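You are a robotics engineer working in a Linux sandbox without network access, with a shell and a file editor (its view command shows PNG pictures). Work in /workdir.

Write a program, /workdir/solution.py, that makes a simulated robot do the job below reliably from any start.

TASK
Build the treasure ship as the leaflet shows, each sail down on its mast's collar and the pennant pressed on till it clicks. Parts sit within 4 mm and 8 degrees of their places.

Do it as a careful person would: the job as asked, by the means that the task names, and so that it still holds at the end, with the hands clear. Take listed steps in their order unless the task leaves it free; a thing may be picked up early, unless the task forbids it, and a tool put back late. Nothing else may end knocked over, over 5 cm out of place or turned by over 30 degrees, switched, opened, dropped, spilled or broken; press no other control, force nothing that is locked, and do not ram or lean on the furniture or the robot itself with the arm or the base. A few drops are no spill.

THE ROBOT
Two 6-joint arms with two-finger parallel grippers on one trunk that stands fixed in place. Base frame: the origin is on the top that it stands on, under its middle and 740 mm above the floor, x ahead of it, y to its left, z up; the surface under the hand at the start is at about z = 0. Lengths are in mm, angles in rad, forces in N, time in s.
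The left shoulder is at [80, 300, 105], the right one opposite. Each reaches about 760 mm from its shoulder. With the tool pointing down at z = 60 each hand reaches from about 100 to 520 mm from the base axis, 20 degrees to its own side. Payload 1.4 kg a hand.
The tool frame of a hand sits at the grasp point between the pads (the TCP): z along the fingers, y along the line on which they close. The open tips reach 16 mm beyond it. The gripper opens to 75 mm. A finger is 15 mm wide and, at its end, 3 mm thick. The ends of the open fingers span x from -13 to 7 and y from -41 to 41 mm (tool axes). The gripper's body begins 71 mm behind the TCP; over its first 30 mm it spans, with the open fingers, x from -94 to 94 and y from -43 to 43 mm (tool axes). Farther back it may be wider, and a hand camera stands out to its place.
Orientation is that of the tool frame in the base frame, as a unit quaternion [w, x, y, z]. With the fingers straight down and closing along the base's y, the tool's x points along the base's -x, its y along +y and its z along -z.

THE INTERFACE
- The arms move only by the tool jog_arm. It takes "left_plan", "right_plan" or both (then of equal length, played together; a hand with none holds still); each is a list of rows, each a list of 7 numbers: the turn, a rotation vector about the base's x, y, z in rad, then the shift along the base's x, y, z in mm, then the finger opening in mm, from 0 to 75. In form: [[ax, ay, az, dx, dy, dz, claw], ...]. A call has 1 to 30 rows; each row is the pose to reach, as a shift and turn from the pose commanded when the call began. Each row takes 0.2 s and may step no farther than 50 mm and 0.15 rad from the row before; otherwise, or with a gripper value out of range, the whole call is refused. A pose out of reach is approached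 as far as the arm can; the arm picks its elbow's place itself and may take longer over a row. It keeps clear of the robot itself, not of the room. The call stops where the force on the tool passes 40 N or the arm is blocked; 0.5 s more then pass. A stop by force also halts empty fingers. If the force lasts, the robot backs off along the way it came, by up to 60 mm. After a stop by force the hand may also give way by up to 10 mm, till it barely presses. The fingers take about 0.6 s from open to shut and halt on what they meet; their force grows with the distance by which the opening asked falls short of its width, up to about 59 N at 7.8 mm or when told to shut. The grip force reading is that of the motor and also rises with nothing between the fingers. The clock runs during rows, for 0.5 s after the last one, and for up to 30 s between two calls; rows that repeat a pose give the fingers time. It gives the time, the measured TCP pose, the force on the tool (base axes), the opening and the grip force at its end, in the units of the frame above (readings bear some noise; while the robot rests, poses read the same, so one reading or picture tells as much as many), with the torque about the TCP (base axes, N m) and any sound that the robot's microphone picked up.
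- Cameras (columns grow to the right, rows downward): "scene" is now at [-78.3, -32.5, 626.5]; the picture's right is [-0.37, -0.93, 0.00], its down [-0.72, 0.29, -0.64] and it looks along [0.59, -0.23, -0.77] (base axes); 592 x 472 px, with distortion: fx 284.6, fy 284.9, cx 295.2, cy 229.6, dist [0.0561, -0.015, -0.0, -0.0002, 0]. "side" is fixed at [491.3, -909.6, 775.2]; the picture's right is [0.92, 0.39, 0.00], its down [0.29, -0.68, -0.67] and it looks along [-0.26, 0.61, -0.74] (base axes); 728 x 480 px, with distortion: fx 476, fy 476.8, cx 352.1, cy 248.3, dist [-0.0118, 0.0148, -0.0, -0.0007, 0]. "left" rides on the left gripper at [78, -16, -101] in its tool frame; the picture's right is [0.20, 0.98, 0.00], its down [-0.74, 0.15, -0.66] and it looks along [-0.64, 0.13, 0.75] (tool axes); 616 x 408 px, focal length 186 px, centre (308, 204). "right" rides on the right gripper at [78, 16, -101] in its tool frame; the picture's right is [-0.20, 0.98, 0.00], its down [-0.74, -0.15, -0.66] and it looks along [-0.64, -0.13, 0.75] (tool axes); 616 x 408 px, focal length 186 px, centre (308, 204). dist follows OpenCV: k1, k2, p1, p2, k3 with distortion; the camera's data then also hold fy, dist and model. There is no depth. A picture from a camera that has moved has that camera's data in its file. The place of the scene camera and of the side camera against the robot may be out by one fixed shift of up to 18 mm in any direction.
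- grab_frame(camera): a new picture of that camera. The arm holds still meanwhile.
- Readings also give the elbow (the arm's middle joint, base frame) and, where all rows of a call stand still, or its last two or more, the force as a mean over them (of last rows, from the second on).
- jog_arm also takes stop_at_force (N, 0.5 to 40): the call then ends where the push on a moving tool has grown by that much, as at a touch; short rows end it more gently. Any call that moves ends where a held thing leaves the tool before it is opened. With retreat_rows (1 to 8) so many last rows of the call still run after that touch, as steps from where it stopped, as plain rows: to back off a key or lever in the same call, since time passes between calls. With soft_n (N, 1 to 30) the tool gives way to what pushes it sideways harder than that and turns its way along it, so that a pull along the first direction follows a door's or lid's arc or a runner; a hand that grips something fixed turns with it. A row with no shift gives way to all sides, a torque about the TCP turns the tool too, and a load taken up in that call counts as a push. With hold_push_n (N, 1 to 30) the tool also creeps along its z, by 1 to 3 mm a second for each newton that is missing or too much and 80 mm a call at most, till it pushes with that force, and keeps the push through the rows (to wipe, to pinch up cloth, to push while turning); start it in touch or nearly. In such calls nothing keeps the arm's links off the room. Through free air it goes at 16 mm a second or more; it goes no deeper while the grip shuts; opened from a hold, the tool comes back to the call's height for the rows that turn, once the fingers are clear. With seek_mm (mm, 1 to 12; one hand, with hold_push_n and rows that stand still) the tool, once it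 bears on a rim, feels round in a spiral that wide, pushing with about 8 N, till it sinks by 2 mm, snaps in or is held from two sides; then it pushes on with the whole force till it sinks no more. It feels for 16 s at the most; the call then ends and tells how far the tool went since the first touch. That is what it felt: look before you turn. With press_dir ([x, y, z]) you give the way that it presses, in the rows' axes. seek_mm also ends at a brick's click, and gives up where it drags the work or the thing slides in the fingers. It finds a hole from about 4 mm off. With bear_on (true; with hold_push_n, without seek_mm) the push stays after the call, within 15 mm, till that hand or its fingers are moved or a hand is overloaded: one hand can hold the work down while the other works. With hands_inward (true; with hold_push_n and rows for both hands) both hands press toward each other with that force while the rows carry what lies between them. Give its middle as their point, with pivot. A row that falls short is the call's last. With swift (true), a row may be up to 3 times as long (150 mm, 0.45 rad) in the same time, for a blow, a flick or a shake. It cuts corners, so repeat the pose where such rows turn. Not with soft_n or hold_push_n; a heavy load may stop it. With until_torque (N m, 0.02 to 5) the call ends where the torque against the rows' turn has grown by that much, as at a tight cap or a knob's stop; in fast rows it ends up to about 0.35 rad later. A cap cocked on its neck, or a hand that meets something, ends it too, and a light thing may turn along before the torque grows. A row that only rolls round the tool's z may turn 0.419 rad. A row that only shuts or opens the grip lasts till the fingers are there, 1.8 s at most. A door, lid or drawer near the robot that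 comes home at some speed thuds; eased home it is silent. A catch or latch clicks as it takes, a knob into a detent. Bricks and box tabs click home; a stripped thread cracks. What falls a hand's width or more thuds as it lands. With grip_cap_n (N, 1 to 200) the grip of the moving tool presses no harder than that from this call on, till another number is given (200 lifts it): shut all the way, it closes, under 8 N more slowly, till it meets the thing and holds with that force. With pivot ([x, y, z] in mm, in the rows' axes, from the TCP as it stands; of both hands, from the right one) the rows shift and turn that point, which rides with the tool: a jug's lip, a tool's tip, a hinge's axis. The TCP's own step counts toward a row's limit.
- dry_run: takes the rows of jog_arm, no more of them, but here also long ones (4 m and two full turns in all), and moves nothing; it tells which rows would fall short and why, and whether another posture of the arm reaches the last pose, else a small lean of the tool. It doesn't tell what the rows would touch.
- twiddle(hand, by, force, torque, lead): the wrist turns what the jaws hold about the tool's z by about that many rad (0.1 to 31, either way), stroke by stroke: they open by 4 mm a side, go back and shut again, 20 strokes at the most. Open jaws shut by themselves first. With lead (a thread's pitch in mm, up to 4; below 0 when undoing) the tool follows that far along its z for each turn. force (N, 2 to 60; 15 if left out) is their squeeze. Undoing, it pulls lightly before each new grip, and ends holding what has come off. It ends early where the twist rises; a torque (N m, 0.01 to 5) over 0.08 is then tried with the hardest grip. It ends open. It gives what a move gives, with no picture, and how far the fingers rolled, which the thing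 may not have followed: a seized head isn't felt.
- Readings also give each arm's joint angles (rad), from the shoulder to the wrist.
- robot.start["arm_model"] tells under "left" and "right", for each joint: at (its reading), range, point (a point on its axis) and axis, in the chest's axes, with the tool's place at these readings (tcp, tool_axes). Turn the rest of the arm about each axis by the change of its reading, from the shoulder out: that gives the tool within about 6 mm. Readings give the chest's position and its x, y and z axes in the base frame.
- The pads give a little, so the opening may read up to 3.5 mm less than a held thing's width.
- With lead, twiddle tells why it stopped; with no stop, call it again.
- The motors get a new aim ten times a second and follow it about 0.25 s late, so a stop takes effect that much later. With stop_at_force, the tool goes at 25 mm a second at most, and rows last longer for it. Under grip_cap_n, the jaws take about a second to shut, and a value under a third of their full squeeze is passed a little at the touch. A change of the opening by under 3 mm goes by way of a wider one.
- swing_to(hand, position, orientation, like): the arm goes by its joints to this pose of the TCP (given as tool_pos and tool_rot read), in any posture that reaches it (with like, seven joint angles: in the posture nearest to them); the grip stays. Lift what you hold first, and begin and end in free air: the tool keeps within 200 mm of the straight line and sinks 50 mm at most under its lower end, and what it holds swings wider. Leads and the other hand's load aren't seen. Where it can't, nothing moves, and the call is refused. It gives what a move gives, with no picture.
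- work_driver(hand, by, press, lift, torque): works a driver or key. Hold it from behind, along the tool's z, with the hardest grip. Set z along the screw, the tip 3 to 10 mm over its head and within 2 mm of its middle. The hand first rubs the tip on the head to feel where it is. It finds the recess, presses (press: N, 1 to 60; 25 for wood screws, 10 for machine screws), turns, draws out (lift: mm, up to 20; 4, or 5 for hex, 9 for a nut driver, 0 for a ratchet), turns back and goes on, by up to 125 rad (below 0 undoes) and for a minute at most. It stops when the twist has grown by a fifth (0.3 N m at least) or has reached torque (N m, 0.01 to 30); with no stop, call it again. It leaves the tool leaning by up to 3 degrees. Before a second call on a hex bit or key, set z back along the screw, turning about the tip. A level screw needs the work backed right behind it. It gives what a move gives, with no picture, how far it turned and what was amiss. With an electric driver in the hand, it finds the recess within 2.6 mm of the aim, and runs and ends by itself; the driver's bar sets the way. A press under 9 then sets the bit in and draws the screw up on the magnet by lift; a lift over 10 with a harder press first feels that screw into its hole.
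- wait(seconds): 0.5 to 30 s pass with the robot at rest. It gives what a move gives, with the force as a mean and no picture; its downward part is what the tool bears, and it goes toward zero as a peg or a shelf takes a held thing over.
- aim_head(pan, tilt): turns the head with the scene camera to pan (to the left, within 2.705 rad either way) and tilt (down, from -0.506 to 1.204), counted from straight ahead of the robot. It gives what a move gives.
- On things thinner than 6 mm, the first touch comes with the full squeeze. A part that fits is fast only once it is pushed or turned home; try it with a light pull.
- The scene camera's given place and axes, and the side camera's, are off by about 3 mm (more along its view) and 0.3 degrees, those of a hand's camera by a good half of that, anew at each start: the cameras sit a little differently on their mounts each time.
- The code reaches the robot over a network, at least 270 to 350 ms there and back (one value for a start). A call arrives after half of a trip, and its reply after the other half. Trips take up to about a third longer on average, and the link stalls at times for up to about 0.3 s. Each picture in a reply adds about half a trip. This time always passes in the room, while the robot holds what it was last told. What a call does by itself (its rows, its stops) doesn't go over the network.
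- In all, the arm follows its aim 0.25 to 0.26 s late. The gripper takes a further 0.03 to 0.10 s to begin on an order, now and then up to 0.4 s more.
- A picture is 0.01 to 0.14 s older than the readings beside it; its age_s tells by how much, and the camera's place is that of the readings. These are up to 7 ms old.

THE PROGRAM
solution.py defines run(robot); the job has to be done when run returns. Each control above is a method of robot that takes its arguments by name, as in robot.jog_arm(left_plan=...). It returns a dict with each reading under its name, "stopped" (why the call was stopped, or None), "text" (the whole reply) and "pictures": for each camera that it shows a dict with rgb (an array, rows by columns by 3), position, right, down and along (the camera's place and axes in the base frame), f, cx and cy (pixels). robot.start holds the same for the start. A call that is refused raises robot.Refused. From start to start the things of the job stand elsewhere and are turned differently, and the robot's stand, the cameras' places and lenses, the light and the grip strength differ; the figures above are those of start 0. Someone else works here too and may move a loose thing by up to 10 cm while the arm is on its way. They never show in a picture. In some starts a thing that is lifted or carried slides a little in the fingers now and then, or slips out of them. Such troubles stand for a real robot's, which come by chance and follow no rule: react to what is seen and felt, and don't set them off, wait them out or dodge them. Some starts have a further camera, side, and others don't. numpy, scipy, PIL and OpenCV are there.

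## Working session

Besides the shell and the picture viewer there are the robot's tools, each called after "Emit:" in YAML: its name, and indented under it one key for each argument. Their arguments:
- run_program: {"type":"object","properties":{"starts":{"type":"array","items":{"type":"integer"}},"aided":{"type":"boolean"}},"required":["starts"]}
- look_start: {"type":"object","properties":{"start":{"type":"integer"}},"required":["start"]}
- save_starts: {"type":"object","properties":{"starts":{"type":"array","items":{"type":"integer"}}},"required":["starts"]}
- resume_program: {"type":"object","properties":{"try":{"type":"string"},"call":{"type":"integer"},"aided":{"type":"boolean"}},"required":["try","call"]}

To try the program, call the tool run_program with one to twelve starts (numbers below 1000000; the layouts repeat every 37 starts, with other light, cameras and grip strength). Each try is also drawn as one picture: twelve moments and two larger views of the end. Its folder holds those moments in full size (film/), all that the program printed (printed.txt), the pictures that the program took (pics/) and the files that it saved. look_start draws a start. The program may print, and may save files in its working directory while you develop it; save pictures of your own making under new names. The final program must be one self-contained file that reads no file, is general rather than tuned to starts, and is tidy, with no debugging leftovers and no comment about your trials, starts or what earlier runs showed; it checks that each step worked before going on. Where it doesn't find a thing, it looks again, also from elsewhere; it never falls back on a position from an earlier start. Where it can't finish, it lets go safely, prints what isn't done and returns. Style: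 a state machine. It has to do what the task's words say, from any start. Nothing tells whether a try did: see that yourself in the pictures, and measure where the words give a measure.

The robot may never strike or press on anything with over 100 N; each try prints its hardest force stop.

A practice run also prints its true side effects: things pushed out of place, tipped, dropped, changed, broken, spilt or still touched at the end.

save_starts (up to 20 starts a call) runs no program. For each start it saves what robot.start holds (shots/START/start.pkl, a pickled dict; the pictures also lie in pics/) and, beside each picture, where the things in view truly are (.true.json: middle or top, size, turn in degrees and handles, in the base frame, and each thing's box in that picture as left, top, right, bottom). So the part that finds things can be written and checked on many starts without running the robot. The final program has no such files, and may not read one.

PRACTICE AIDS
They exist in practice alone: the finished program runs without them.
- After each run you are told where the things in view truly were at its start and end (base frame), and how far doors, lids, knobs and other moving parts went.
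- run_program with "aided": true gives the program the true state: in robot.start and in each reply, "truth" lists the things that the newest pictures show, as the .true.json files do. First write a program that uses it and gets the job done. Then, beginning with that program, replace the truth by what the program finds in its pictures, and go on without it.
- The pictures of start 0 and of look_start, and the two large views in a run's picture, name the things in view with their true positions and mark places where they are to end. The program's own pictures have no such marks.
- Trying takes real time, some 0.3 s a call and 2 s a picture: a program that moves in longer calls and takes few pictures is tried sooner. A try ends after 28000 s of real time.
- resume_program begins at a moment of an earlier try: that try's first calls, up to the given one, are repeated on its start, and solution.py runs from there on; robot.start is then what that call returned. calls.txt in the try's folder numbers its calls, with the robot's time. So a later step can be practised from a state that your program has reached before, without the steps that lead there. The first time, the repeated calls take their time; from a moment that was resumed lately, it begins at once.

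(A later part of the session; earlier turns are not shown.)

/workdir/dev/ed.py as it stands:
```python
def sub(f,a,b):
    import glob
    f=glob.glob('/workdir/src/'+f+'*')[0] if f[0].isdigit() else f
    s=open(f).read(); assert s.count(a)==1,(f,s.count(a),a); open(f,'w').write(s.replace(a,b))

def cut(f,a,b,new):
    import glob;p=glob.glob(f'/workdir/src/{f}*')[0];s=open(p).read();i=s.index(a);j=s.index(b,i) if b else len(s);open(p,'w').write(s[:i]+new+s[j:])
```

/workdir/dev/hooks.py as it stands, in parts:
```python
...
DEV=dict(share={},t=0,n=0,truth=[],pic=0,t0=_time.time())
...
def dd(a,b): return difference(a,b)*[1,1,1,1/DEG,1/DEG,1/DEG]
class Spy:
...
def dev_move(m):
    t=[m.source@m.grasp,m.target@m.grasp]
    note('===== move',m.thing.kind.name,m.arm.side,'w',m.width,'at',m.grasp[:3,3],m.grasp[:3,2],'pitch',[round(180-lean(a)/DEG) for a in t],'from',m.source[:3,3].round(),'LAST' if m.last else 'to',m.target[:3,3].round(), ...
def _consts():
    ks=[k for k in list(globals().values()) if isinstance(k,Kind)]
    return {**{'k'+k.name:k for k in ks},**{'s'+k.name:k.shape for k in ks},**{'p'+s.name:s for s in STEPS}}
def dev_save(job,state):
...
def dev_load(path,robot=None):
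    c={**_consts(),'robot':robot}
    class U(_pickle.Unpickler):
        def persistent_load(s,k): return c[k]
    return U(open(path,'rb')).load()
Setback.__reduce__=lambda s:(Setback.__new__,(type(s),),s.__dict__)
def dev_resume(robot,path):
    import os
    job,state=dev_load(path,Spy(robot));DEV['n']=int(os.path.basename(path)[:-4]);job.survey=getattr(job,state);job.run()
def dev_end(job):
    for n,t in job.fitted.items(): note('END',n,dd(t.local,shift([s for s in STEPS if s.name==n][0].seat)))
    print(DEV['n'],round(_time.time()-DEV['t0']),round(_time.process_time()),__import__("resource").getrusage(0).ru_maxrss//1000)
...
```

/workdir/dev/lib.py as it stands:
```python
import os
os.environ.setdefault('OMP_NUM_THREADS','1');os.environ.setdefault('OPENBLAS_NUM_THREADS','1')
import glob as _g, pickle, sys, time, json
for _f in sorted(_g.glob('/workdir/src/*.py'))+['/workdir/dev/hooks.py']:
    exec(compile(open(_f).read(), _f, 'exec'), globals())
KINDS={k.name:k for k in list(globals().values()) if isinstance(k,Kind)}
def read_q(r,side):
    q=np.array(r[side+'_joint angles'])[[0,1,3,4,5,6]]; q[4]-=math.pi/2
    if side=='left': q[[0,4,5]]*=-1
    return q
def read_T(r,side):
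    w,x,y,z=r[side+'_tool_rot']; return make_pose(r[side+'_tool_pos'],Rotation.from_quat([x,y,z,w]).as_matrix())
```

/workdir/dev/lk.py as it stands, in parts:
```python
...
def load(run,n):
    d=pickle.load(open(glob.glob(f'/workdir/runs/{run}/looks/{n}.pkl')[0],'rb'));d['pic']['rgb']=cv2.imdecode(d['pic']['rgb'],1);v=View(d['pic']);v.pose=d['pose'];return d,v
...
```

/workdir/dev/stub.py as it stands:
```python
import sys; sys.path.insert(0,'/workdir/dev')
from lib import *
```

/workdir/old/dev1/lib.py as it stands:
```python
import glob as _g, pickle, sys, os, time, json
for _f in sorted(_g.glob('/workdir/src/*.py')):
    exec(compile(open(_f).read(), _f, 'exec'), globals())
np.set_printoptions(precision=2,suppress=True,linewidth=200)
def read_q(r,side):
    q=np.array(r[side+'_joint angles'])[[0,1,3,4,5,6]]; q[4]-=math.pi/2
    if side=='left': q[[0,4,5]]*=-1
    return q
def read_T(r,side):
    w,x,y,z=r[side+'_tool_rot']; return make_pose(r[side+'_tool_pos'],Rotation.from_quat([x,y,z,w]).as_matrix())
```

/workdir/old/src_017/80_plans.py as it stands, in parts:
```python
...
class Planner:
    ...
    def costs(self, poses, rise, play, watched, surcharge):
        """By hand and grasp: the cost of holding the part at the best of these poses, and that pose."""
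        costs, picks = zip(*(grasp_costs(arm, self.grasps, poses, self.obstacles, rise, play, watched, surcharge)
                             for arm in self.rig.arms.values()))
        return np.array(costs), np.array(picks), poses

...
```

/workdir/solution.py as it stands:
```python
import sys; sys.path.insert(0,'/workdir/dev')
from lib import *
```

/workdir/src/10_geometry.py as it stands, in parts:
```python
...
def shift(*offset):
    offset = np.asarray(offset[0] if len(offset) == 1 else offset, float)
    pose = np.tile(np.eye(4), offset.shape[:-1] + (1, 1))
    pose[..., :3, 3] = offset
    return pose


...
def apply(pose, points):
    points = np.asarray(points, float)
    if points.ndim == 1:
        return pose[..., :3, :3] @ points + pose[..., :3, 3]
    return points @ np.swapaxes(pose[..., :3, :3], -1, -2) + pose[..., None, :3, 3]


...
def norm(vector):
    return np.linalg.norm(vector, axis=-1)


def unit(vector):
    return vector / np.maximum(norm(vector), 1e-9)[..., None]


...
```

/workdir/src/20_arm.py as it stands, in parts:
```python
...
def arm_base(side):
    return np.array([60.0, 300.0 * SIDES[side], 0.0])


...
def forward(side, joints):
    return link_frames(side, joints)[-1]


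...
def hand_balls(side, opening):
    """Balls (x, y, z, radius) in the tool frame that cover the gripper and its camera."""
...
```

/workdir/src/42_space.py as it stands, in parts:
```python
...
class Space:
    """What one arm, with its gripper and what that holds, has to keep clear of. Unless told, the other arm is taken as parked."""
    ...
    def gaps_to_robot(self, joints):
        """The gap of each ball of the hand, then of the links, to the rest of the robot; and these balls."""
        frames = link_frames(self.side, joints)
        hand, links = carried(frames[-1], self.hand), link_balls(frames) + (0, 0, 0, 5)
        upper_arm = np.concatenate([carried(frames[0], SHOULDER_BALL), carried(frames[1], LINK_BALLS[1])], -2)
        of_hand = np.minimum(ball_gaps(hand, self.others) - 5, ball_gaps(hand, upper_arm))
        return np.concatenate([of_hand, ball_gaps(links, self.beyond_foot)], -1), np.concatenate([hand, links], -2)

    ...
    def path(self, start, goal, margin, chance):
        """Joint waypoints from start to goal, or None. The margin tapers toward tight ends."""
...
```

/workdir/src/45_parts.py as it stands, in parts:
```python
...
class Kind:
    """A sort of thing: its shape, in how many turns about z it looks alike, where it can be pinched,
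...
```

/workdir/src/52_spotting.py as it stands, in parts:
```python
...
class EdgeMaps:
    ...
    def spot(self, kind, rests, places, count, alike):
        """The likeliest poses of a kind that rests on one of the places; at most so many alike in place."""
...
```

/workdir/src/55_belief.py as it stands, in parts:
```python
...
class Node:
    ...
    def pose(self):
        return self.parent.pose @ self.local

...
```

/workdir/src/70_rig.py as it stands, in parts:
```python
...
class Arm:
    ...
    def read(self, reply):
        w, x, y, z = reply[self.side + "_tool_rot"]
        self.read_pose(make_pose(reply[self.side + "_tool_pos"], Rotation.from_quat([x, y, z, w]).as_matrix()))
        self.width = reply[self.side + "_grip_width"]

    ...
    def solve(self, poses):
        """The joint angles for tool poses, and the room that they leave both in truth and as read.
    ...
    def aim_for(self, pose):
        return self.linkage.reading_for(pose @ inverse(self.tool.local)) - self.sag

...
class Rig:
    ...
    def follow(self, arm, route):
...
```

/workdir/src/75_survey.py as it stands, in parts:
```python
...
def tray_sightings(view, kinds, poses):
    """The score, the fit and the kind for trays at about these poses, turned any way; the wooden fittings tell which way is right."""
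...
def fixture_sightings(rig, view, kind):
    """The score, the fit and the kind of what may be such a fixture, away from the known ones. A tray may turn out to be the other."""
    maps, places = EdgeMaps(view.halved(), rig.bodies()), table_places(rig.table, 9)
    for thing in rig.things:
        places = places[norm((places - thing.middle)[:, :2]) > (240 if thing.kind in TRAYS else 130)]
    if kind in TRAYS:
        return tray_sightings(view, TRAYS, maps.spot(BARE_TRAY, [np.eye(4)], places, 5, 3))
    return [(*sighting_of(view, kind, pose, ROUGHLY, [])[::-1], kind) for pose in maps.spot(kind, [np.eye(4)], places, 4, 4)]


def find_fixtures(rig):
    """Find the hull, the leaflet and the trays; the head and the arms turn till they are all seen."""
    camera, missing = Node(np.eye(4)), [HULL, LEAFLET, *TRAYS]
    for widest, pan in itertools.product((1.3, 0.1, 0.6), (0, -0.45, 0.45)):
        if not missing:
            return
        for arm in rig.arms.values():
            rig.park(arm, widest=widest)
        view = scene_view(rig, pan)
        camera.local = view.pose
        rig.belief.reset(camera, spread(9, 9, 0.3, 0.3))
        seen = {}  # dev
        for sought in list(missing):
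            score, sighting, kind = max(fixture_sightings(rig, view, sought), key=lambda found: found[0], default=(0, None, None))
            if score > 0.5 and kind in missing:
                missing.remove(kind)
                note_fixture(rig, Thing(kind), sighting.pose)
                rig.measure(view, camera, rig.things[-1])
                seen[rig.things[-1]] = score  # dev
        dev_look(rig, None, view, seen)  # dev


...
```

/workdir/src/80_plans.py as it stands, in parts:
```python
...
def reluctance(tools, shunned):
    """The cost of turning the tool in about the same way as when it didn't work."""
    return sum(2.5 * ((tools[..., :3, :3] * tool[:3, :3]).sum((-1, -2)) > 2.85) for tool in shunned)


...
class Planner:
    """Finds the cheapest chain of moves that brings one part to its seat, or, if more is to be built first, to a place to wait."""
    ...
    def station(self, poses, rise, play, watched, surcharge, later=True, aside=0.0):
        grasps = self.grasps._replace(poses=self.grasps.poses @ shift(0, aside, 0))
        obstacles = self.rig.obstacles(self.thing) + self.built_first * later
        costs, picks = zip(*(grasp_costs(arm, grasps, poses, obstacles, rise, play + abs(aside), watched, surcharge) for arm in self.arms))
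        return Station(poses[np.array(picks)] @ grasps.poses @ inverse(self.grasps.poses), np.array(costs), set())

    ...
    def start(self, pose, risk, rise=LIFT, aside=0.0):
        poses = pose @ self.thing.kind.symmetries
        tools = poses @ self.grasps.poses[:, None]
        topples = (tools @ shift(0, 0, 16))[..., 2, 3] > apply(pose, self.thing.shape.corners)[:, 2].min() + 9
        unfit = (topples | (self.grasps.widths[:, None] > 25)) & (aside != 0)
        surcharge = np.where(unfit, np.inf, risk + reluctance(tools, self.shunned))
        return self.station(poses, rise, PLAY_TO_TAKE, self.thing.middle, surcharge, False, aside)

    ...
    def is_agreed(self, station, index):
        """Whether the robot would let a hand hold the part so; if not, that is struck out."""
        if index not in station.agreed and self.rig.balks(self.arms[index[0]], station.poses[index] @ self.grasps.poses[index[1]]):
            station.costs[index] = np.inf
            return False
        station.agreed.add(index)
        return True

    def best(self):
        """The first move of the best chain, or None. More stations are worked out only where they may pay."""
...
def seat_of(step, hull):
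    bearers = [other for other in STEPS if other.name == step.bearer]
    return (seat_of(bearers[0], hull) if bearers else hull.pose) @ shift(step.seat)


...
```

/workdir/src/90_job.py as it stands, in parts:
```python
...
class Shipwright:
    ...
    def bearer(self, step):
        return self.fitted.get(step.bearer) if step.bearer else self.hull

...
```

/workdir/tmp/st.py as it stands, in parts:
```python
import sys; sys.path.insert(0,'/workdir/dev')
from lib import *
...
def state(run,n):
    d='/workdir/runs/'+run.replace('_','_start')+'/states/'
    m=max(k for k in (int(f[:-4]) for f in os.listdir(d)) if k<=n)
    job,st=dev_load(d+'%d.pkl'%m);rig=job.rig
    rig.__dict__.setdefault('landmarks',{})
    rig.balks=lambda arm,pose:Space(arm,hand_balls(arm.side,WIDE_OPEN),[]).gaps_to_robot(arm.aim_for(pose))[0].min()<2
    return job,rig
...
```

```bash
cd /workdir && cat > tmp/e.py <<'E'
import sys; sys.path.insert(0,'/workdir/dev')
from ed import *
sub('75','''        return tray_sightings(view, TRAYS, maps.spot(''','''        kinds = [tray for tray in TRAYS if all(thing.kind is not tray for thing in rig.things)]
        return tray_sightings(view, kinds, maps.spot(''')
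sub('75','if score > 0.5 and kind in missing:','if score > 0.5:')
E
python tmp/e.py; cd tmp; python tr3.py | grep hull; cat > q.py <<'E'
from st import *
import lib
lib.note=lambda *a:print('  ',*a)
for run,n,kind,name in (('021_41',700,PENNANT,'pennant'),('024_81',90,BARREL,'starboard barrel'),('024_86',473,PENNANT,'pennant'),('024_81',622,LARGE_SAIL,'large sail')):
    job,rig=state(run,n);s=[s for s in STEPS if s.name==name][0]
    for t in rig.things: t.taken_from=[]
    rig.balks=lambda arm,pose:Space(arm,hand_balls(arm.side,WIDE_OPEN),[]).gaps_to_robot(arm.aim_for(pose))[0].min()<(38 if run!='021_41' else 60 if arm.side=='left' else 8)
    th=[t for t in rig.things if t.kind is kind and t.parent is World][0];t=time.time()
    p=Planner(rig,th,s,job.bearer(s).pose@shift(s.seat),[]);m=p.best()
    print(run,'%.0fs'%(time.time()-t),[np.isfinite(x.costs).sum(1).tolist() for x in p.starts])
    if m: dev_move(m);print('  ',dd(m.source,th.pose),m.arm.solve(m.source@m.grasp)[0],Space(m.arm,hand_balls(m.arm.side,WIDE_OPEN),[]).gaps_to_robot(m.arm.aim_for(m.source@m.grasp))[0].min())
E
python q.py
```

```text
Traceback (most recent call last):
  File "/workdir/tmp/tr3.py", line 22, in <module>
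    try: find_fixtures(rig)
         ~~~~~~~~~~~~~^^^^^
  File "/workdir/src/75_survey.py", line 117, in find_fixtures
    score, sighting, kind = max(fixture_sightings(rig, view, sought), key=lambda found: found[0], default=(0, None, None))
                                ~~~~~~~~~~~~~~~~~^^^^^^^^^^^^^^^^^^^
  File "/workdir/src/75_survey.py", line 100, in fixture_sightings
    return tray_sightings(view, kinds, maps.spot(BARE_TRAY, [np.eye(4)], places, 5, 3))
  File "/workdir/tmp/tr3.py", line 6, in ts
    f=list(_ts(view,kinds,poses));print([(*p[:2,3].round().tolist(),round(heading(p)/DEG),round(float(max(x[0] for x in f[8*i:8*i+8])),2)) for i,p in enumerate(poses)]);return f
                                                                                                      ~~~^^^^^^^^^^^^^^^^^^^^^^^^^^^^
ValueError: max() iterable argument is empty
Traceback (most recent call last):
  File "/workdir/tmp/q.py", line 5, in <module>
    job,rig=state(run,n);s=[s for s in STEPS if s.name==name][0]
            ~~~~~^^^^^^^
  File "/workdir/tmp/st.py", line 8, in state
    job,st=dev_load(d+'%d.pkl'%m);rig=job.rig
           ~~~~~~~~^^^^^^^^^^^^^^
  File "/workdir/dev/hooks.py", line 52, in dev_load
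    return U(open(path,'rb')).load()
           ~~~~~~~~~~~~~~~~~~~~~~~^^
TypeError: Move.__new__() takes 8 positional arguments but 9 were given
```

```bash
cd /workdir && python - <<'E'
import sys; sys.path.insert(0,'/workdir/dev')
from ed import *
sub('/workdir/dev/hooks.py','''        def persistent_load(s,k): return c[k]
''','''        def persistent_load(s,k): return c[k]
        def find_class(s,m,n):
            if n=='Move':
                class M(Move):
                    def __new__(k,*a): return Move(*a[-7:])
                return M
            return super().find_class(m,n)
''')
E
cd tmp; sed -i '/lib.tray_sightings=ts/d' tr3.py; python tr3.py & python q.py; wait
```

```text
67 1 4 17s hull 0.78 e-3,-7 y0| carg 0.78 e-3,-7 y0| rigg 0.62 e-3,-7 y-0|
66 1 4 18s hull 0.74 e4,-10 y-0| carg 0.79 e4,-11 y-0| rigg 0.66 e4,-11 y0|
   chain 30.79542301114548 2
021_41 14s [[0, 0], [0, 0], [0, 0], [0, 0], [0, 0], [0, 0], [1, 0], [0, 0], [0, 0], [0, 0], [0, 0], [0, 0], [3, 0], [0, 0], [0, 2]]
   ===== move pennant right w 16 at [-1.3  0.  19.2] [-0.5  0.  -0.9] pitch [30, 30] from [ 150. -249.    0.] to [ 320. -474.    0.] 90
   [ 22.    1.9   0.    0.   -0.  -18. ] [ 1.1  0.   2.5  1.1  0.2 -0.5] 11.151562871239662
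024_81 10s [[0, 0], [0, 0], [0, 0], [0, 0], [0, 0], [0, 0], [0, 0], [0, 0], [0, 0], [0, 0], [0, 0], [0, 0], [0, 0], [0, 0], [0, 0]]
   chain 19.695409637731863 2
024_86 14s [[14, 239]]
   ===== move pennant left w 16 at [ 7.   4.1 21. ] [-0.6 -0.4 -0.7] pitch [45, 45] from [ 288. -261.    8.] to [-13. 613.   0.] 180
   [0. 0. 0. 0. 0. 0.] [-1.1  0.9  1.1  0.5  0.4  0.4] 92.9664970577333
   chain 12.503307002607944 2
024_81 6s [[0, 72]]
   ===== move large sail right w 3.0 at [-39.2  10.   85. ] [ 0.  0. -1.] pitch [0, 0] from [ 343. -276.    8.] to [ 344. -276.    8.] -60
   [ 0.  0. -0.  0.  0.  0.] [0.1 0.1 1.9 1.2 0.  1.6] 165.06938579623815
```

```bash
cd /workdir && sed -n '/^def setup/,/^    return/p' tmp/feas2.py | cut -c1-200; cat > tmp/e.py <<'E'
import sys; sys.path.insert(0,'/workdir/dev')
from ed import *
sub('80','''        topples = (tools @ shift(0, 0, 16))[..., 2, 3] > apply(pose, self.thing.shape.corners)[:, 2].min() + 9
        unfit = (topples | (self.grasps.widths[:, None] > 25)) & (aside != 0)
        surcharge = np.where(unfit, np.inf, risk + reluctance(tools, self.shunned))
''','''        surcharge = risk + reluctance(tools, self.shunned)
        if aside:
            leverage = (tools @ shift(0, 0, 16))[..., 2, 3] - apply(pose, self.thing.shape.corners)[:, 2].min()
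            surcharge += np.where((leverage < 15) & (self.grasps.widths[:, None] < 25), 0.3 * leverage, np.inf)
''')
E
python tmp/e.py
```

```text
def setup(i):
    class R: start=pickle.load(open(f'/workdir/shots/{i}/start.pkl','rb'))
    rig=Rig(R);rig.balks=lambda arm,pose:Space(arm,hand_balls(arm.side,WIDE_OPEN),[]).gaps_to_robot(arm.aim_for(pose))[0].min()<2
    if i not in LEAF:
        v=View(R.start['pictures']['scene']);v.blot_balls(np.vstack([a.balls() for a in rig.arms.values()]))
        f=max((fit_shape(v,LEAFLET.shape,shift(605,y,0)@turn(2,-math.pi/2),spread(15,6,.3,1)) for y in range(-240,241,30)),key=lambda f:f.quality)
        LEAF[i]=shift(*f.pose[:2,3],0)@turn(2,heading(f.pose));pickle.dump(LEAF,open('leaf.pkl','wb'))
    for k,p in layout(i): rig.note_resting(Thing(k),LEAF[i] if k is LEAFLET else shift(0,0,max(0,-p[2,3])+4*(i==36 and k is PENNANT)+3*(i in(8,31) and k is ROOF))@p)
    if i==9:
        t=min((t for t in rig.things if t.kind is SMALL_SAIL),key=lambda t:norm(t.pose[:2,3]-(476,-39)));rig.note_resting(t,shift(437.3,-27.4,10.45)@turn(2,-131*DEG)@turn(0,-math.pi/2))
    if 'SEED' in os.environ:
        g=np.random.default_rng(int(os.environ['SEED'])*100+i)
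        for a in rig.arms.values():
            p=a.tool.pose;a.linkage.move(g.normal(size=12)*np.sqrt(np.diag(Linkage.DOUBT))*np.r_[np.ones(6),np.ones(6)*.5]);a.linkage.parent.local=shift((p-a.tool.pose)[:3,3])@a.linkage.parent.local
    x,y=LEAF[i][:2,3];rig.table=(_,right),(far,left)=np.array([(-20,y-610),(x+120,y+610)])
    rig.barriers+=[block(2000,2000,2000,shift(x,y,0)) for x,y in((far+1000,0),(0,left+1020),(0,right-1020))]
    return rig
```

```bash
cd /workdir && grep -h "===== move \(pennant\|roof\)" runs/021_start65/log.txt runs/021_start73/log.txt | cut -c1-150; cat > tmp/guard2.py <<'E'
import sys,os; here=os.getcwd(); sys.path.insert(0,'/workdir/tmp')
from st import *
import lib
os.chdir(here)
CASES=[(('021_41',700,'pennant'),('024_86',473,'pennant'),('024_81',285,'cabin')),(('024_81',90,'starboard barrel'),('021_65',70,'pennant'),('021_73',70,'roof'))]
def run(robot):
    out=open('guard.txt','w');reply=robot.start;spy=Spy(robot);cmd=None
    for run,n,name in CASES[here.endswith('2')]:
      for d in (0,6):
        job,rig=state(run,n);del rig.balks;rig.robot=spy;s=[s for s in STEPS if s.name==name][0]
        for t in rig.things: t.taken_from=[]
        for a in rig.arms.values():
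            a.read(DEV.get('last',reply));a.aim=a.linkage.joints;a.command=forward(a.side,a.aim);a.opening=75
            if cmd: a.aim,a.command=cmd[a.side]
            else: rig.follow(a,[a.joints,RAISED+a.joints*(1,0,0,0,0,1)])
        th=[t for t in rig.things if t.kind is s.kind and t.parent is World][0];n0=DEV['n'];t=time.process_time()
        if run=='021_65': rig.things=[t for t in rig.things if t is th or not t.kind.pinches]
        B=min((arm_base(x) for x in SIDES),key=lambda b:norm(b-th.middle));th.local=shift(d*unit((B-th.middle)*(1,1,0)))@th.local
        m=Planner(rig,th,s,seat_of(s,job.hull),[]).best()
        print(run,name,d,(th.pose[:2,3]-B[:2]).round(),'calls',DEV['n']-n0,'%.0fs'%(time.process_time()-t),*([m.arm.side,m.grasp[:3,3],m.grasp[:3,2],(apply(m.source,th.shape.middle)-th.middle)[:2],m.last,m.target[:2,3].round()] if m else []),file=out,flush=True)
        cmd={a.side:(a.aim,a.command) for a in rig.arms.values()}
E
cp tmp/guard2.py solution.py
```

```text
176/478 ===== move roof right cost 5.3 w 48 at [ 0.   4.  20.3] [ 0.  -0.3 -1. ] pitch [15, 15] from [183. 114.   0.] LAST [272. -20.  61.] -145
506/1242 ===== move pennant left cost 21.7 w 16 at [10.9  0.  23.9] [-0.5  0.  -0.9] pitch [30, 30] from [ 128. -218.    0.] to [ 89. 112.   0.] 150
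525/1307 ===== move pennant right cost 24.4 w 42 at [-13.   -1.1  27. ] [ 0.   0.3 -1. ] pitch [15, 15] from [ 128. -218.    0.] to [113.  34.   0.] -
552/1362 ===== move pennant right cost 7.9 w 16 at [ 5.5  3.1 22.9] [-0.4 -0.3 -0.9] pitch [30, 29] from [114.  33.   0.] LAST [199. -66. 205.] -146
250/640 ===== move roof left cost 14.9 w 56 at [ 1.1  0.  21. ] [-0.3  0.  -1. ] pitch [15, 15] from [ 66. 174.   0.] to [140.  45.   0.] 30
273/684 ===== move roof left cost 5.3 w 48 at [ 0.  -4.  20.3] [ 0.   0.3 -1. ] pitch [15, 14] from [141.  42.   0.] LAST [358.  24.  61.] -96
372/895 ===== move roof right cost 5.7 w 48 at [ 0.   4.  20.3] [ 0.  -0.3 -1. ] pitch [15, 15] from [141.  44.  -0.] LAST [357.  24.  60.] 84
466/1090 ===== move roof right cost 5.3 w 48 at [ 0.   4.  20.3] [ 0.  -0.3 -1. ] pitch [15, 18] from [203.  50.  -0.] LAST [357.  25.  62.] 83
559/1278 ===== move roof left cost 5.5 w 48 at [ 0.  -4.  20.3] [ 0.   0.3 -1. ] pitch [15, 20] from [201.  47.   0.] LAST [357.  25.  62.] -97
985/2242 ===== move pennant right cost 20.2 w 16 at [-1.1  0.3 28.5] [ 0.2 -0.1 -1. ] pitch [8, 15] from [ 185. -307.    1.] to [113. -86.   0.] -120
1008/2297 ===== move pennant right cost 6.2 w 16 at [ 5.5 -3.1 22.9] [-0.4  0.3 -0.9] pitch [31, 29] from [111. -87.  -0.] LAST [347. -59. 205.] -97
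```

Emit:
run_program:
  starts: [41,22]
  aided: true

```text
start 41: the program ran to its end; ended at 111 s after 45 calls; force stops 0; side effects: none; picture: runs/026_start41/film.png
truly, at the start (base frame, mm): ship hull middle [342.0, 8.0, 29.0], turned -102.0 degrees; short mast middle [410.0, -215.0, 81.0], turned -90.0 degrees; small sail middle [211.0, -118.0, 37.0], turned -9.0 degrees; tall mast middle [410.0, -285.0, 108.0], turned -90.0 degrees; large sail middle [331.0, -248.0, 58.0], turned -90.0 degrees; short mast middle [410.0, -355.0, 81.0], turned -90.0 degrees; small sail middle [533.0, -437.0, 37.0], turned -174.0 degrees; ship cabin middle [219.0, 86.0, 14.0], turned -174.0 degrees; cabin roof middle [546.0, 319.0, 13.0], turned -79.0 degrees; treasure chest middle [235.0, 7.0, 15.0], turned 172.0 degrees; barrel middle [139.0, 204.0, 15.0], turned -55.0 degrees; barrel middle [234.0, 333.0, 23.0], turned -134.0 degrees; rudder middle [395.0, 383.0, 36.0], turned -90.0 degrees; masthead pennant middle [133.0, -262.0, 13.0], turned 111.0 degrees; ship rigging tray middle [325.0, -285.0, 13.0], turned -90.0 degrees; ship cargo tray middle [325.0, 325.0, 12.0], turned -90.0 degrees
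truly, at the end (base frame, mm): ship hull middle [342.0, 8.0, 29.0], turned -102.0 degrees; short mast middle [410.0, -215.0, 81.0], turned -90.0 degrees; small sail middle [211.0, -118.0, 37.0], turned -9.0 degrees; tall mast middle [410.0, -285.0, 108.0], turned -90.0 degrees; large sail middle [331.0, -248.0, 58.0], turned -90.0 degrees; short mast middle [410.0, -355.0, 81.0], turned -90.0 degrees; small sail middle [533.0, -437.0, 37.0], turned -174.0 degrees; ship cabin middle [219.0, 86.0, 14.0], turned -174.0 degrees; cabin roof middle [546.0, 319.0, 13.0], turned -79.0 degrees; treasure chest middle [235.0, 7.0, 15.0], turned 172.0 degrees; barrel middle [139.0, 204.0, 15.0], turned -55.0 degrees; barrel middle [234.0, 333.0, 23.0], turned -134.0 degrees; rudder middle [395.0, 383.0, 36.0], turned -90.0 degrees; masthead pennant middle [133.0, -262.0, 13.0], turned 111.0 degrees; ship cargo tray middle [325.0, 325.0, 12.0], turned -90.0 degrees; ship rigging tray middle [325.0, -285.0, 13.0], turned -90.0 degrees

start 22: the program ran to its end; ended at 291 s after 512 calls; force stops 0; side effects: none; picture: runs/026_start22/film.png
truly, at the start (base frame, mm): ship hull middle [254.0, -64.0, 29.0], turned 173.0 degrees; short mast middle [384.0, -315.0, 81.0], turned -89.0 degrees; small sail middle [267.0, -542.0, 37.0], turned 78.0 degrees; tall mast middle [385.0, -385.0, 108.0], turned -89.0 degrees; large sail middle [306.0, -349.0, 58.0], turned -89.0 degrees; short mast middle [386.0, -455.0, 81.0], turned -89.0 degrees; small sail middle [203.0, -235.0, 37.0], turned 76.0 degrees; ship cabin middle [467.0, -82.0, 14.0], turned -88.0 degrees; cabin roof middle [317.0, 55.0, 13.0], turned -63.0 degrees; treasure chest middle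 [89.0, 61.0, 15.0], turned -77.0 degrees; barrel middle [386.0, 68.0, 15.0], turned 55.0 degrees; barrel middle [272.0, 195.0, 23.0], turned -37.0 degrees; rudder middle [414.0, 291.0, 36.0], turned -91.0 degrees; masthead pennant middle [564.0, -503.0, 13.0], turned 160.0 degrees; ship cargo tray middle [342.0, 236.0, 12.0], turned -91.0 degrees; ship rigging tray middle [300.0, -386.0, 13.0], turned -89.0 degrees
truly, at the end (base frame, mm): ship hull middle [254.0, -64.0, 29.0], turned 173.0 degrees; short mast middle [384.0, -315.0, 81.0], turned -89.0 degrees; small sail middle [267.0, -542.0, 37.0], turned 78.0 degrees; tall mast middle [385.0, -385.0, 108.0], turned -89.0 degrees; large sail middle [306.0, -349.0, 58.0], turned -89.0 degrees; short mast middle [386.0, -455.0, 81.0], turned -89.0 degrees; small sail middle [203.0, -235.0, 37.0], turned 76.0 degrees; ship cabin middle [467.0, -82.0, 14.0], turned -88.0 degrees; cabin roof middle [317.0, 55.0, 13.0], turned -63.0 degrees; treasure chest middle [89.0, 61.0, 15.0], turned -77.0 degrees; barrel middle [386.0, 68.0, 15.0], turned 55.0 degrees; barrel middle [272.0, 195.0, 23.0], turned -37.0 degrees; rudder middle [414.0, 291.0, 36.0], turned -91.0 degrees; masthead pennant middle [564.0, -503.0, 13.0], turned 160.0 degrees; ship cargo tray middle [342.0, 236.0, 12.0], turned -91.0 degrees; ship rigging tray middle [300.0, -386.0, 13.0], turned -89.0 degrees
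```

```bash
cd /workdir && cat runs/026_start*/guard.txt; cp dev/stub.py solution.py
```

```text
024_81 starboard barrel 0 [82. 68.] calls 240 20s left [-1.5  0.  26. ] [ 0.  0. -1.] [16.9 -6.2] True [319. -25.]
024_81 starboard barrel 6 [78. 64.] calls 209 18s left [-1.3  0.  26.2] [-0.5  0.  -0.9] [ 9.  15.6] True [319. -25.]
021_65 pennant 0 [68. 82.] calls 13 11s right [-13.   -1.1  27. ] [ 0.   0.3 -1. ] [0. 0.] False [113.  54.]
021_65 pennant 6 [64. 77.] calls 10 11s right [-13.   -7.1  28.8] [ 0.   0.3 -1. ] [0. 0.] False [113.  54.]
021_73 roof 0 [   6. -126.] calls 37 6s left [ 1.1  0.  21. ] [-0.3  0.  -1. ] [0. 0.] False [240. 565.]
021_73 roof 6 [   6. -120.] calls 1 1s right [ 6.3  0.  18.9] [-0.5  0.  -0.9] [0. 0.] True [357.  25.]
021_41 pennant 0 [68. 49.] calls 10 14s left [ 9.1 -9.1 24.3] [-0.5  0.5 -0.7] [-0.  0.] False [127.  53.]
021_41 pennant 6 [63. 46.] calls 5 14s left [ 9.1 -9.1 20.8] [-0.5  0.5 -0.7] [0. 0.] False [127.  53.]
024_86 pennant 0 [228.  39.] calls 5 13s right [-4.   0.  24.3] [ 0.3  0.  -1. ] [0. 0.] False [131. -60.]
024_86 pennant 6 [222.  38.] calls 3 13s right [-4.   0.  24.3] [ 0.3  0.  -1. ] [0. 0.] False [131. -60.]
024_81 cabin 0 [ 92. -42.] calls 6 8s right [-12.9   0.   21.8] [ 0.7  0.  -0.7] [0. 0.] True [338.  99.]
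024_81 cabin 6 [ 86. -40.] calls 14 8s left [ 0.   3.7 25.4] [ 0.  -0.5 -0.9] [0. 0.] False [140.   5.]
```

```bash
cd /workdir && cat devbuild.sh; cat > tmp/e.py <<'E'
import sys; sys.path.insert(0,'/workdir/dev')
from ed import *
sub('80','''            station.costs[index] = np.inf
            return False
''','''            station.costs[index[0]] += 0.2
            station.costs[index] = np.inf
            return False
''')
sub('80','if not, that is struck out."""','if not, that is struck out, and its like lose favour."""')
sub('/workdir/dev/hooks.py',"**{'p'+s.name:s for s in STEPS}}","**{'p'+s.name:s for s in STEPS},**{'g'+n:v for n,v in list(globals().items()) if isinstance(v,type) and v.__module__==Kind.__module__}}")
E
python tmp/e.py; cd tmp; (timeout 500 python mock.py 12 > m12.txt 2>&1 & timeout 500 python mock.py 17 > m17.txt 2>&1; wait); cat m12.txt m17.txt; grep -h "=====" m12/log.txt m17/log.txt | cut -c1-150 | grep -v "LAST"; cd ..; ./devbuild.sh; cd tmp; python - <<'E'
import runpy,pickle,os
g=runpy.run_path('/workdir/solution.py')
class R: start=pickle.load(open('/workdir/shots/3/start.pkl','rb'));Refused=ZeroDivisionError
job=g['Shipwright'](g['Spy'](R));job.setback=g['Unseen'](g['Thing'](g['HULL']));g['dev_save'](job,job.survey)
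import sys; sys.path.insert(0,'/workdir/dev')
import lib;print(lib.dev_load('states/0.pkl'))
E
```

```text
#!/bin/bash
cd /workdir; (for f in src/*.py; do cat $f; echo; echo; done; cat dev/hooks.py) > solution.py
The ship is built.
265 89 86 189
The ship is built.
310 116 114 246
230/0 ===== move pennant right w 16 at [-4.   0.  24.3] [ 0.3  0.  -1. ] pitch [15, 15] from [ 288. -259.    8.] to [131. -61.   0.] 30
77/0 ===== move rudder left w 6.0 at [-10.3   0.   47. ] [ 0.5  0.  -0.9] pitch [30, 9] from [411. 266.   8.] to [100.  15. -10.] -90
211/0 ===== move large sail right w 3.0 at [-55.1  10.   71. ] [ 0.  0. -1.] pitch [0, 0] from [ 330. -375.    8.] to [ 330. -375.    8.] 30
258/0 ===== move pennant right w 16 at [ 6.1 -1.6 22.9] [-0.5  0.1 -0.9] pitch [30, 30] from [ 575. -404.    0.] to [ 93. -63.   0.] -120
273/0 ===== move pennant left w 16 at [-1.3 -0.7 25. ] [ 0.  0. -1.] pitch [0, 0] from [ 93. -63.   0.] to [327. 477.   0.] -60
(<lib.Shipwright object at 0x7f67eeed1be0>, 'survey')
```

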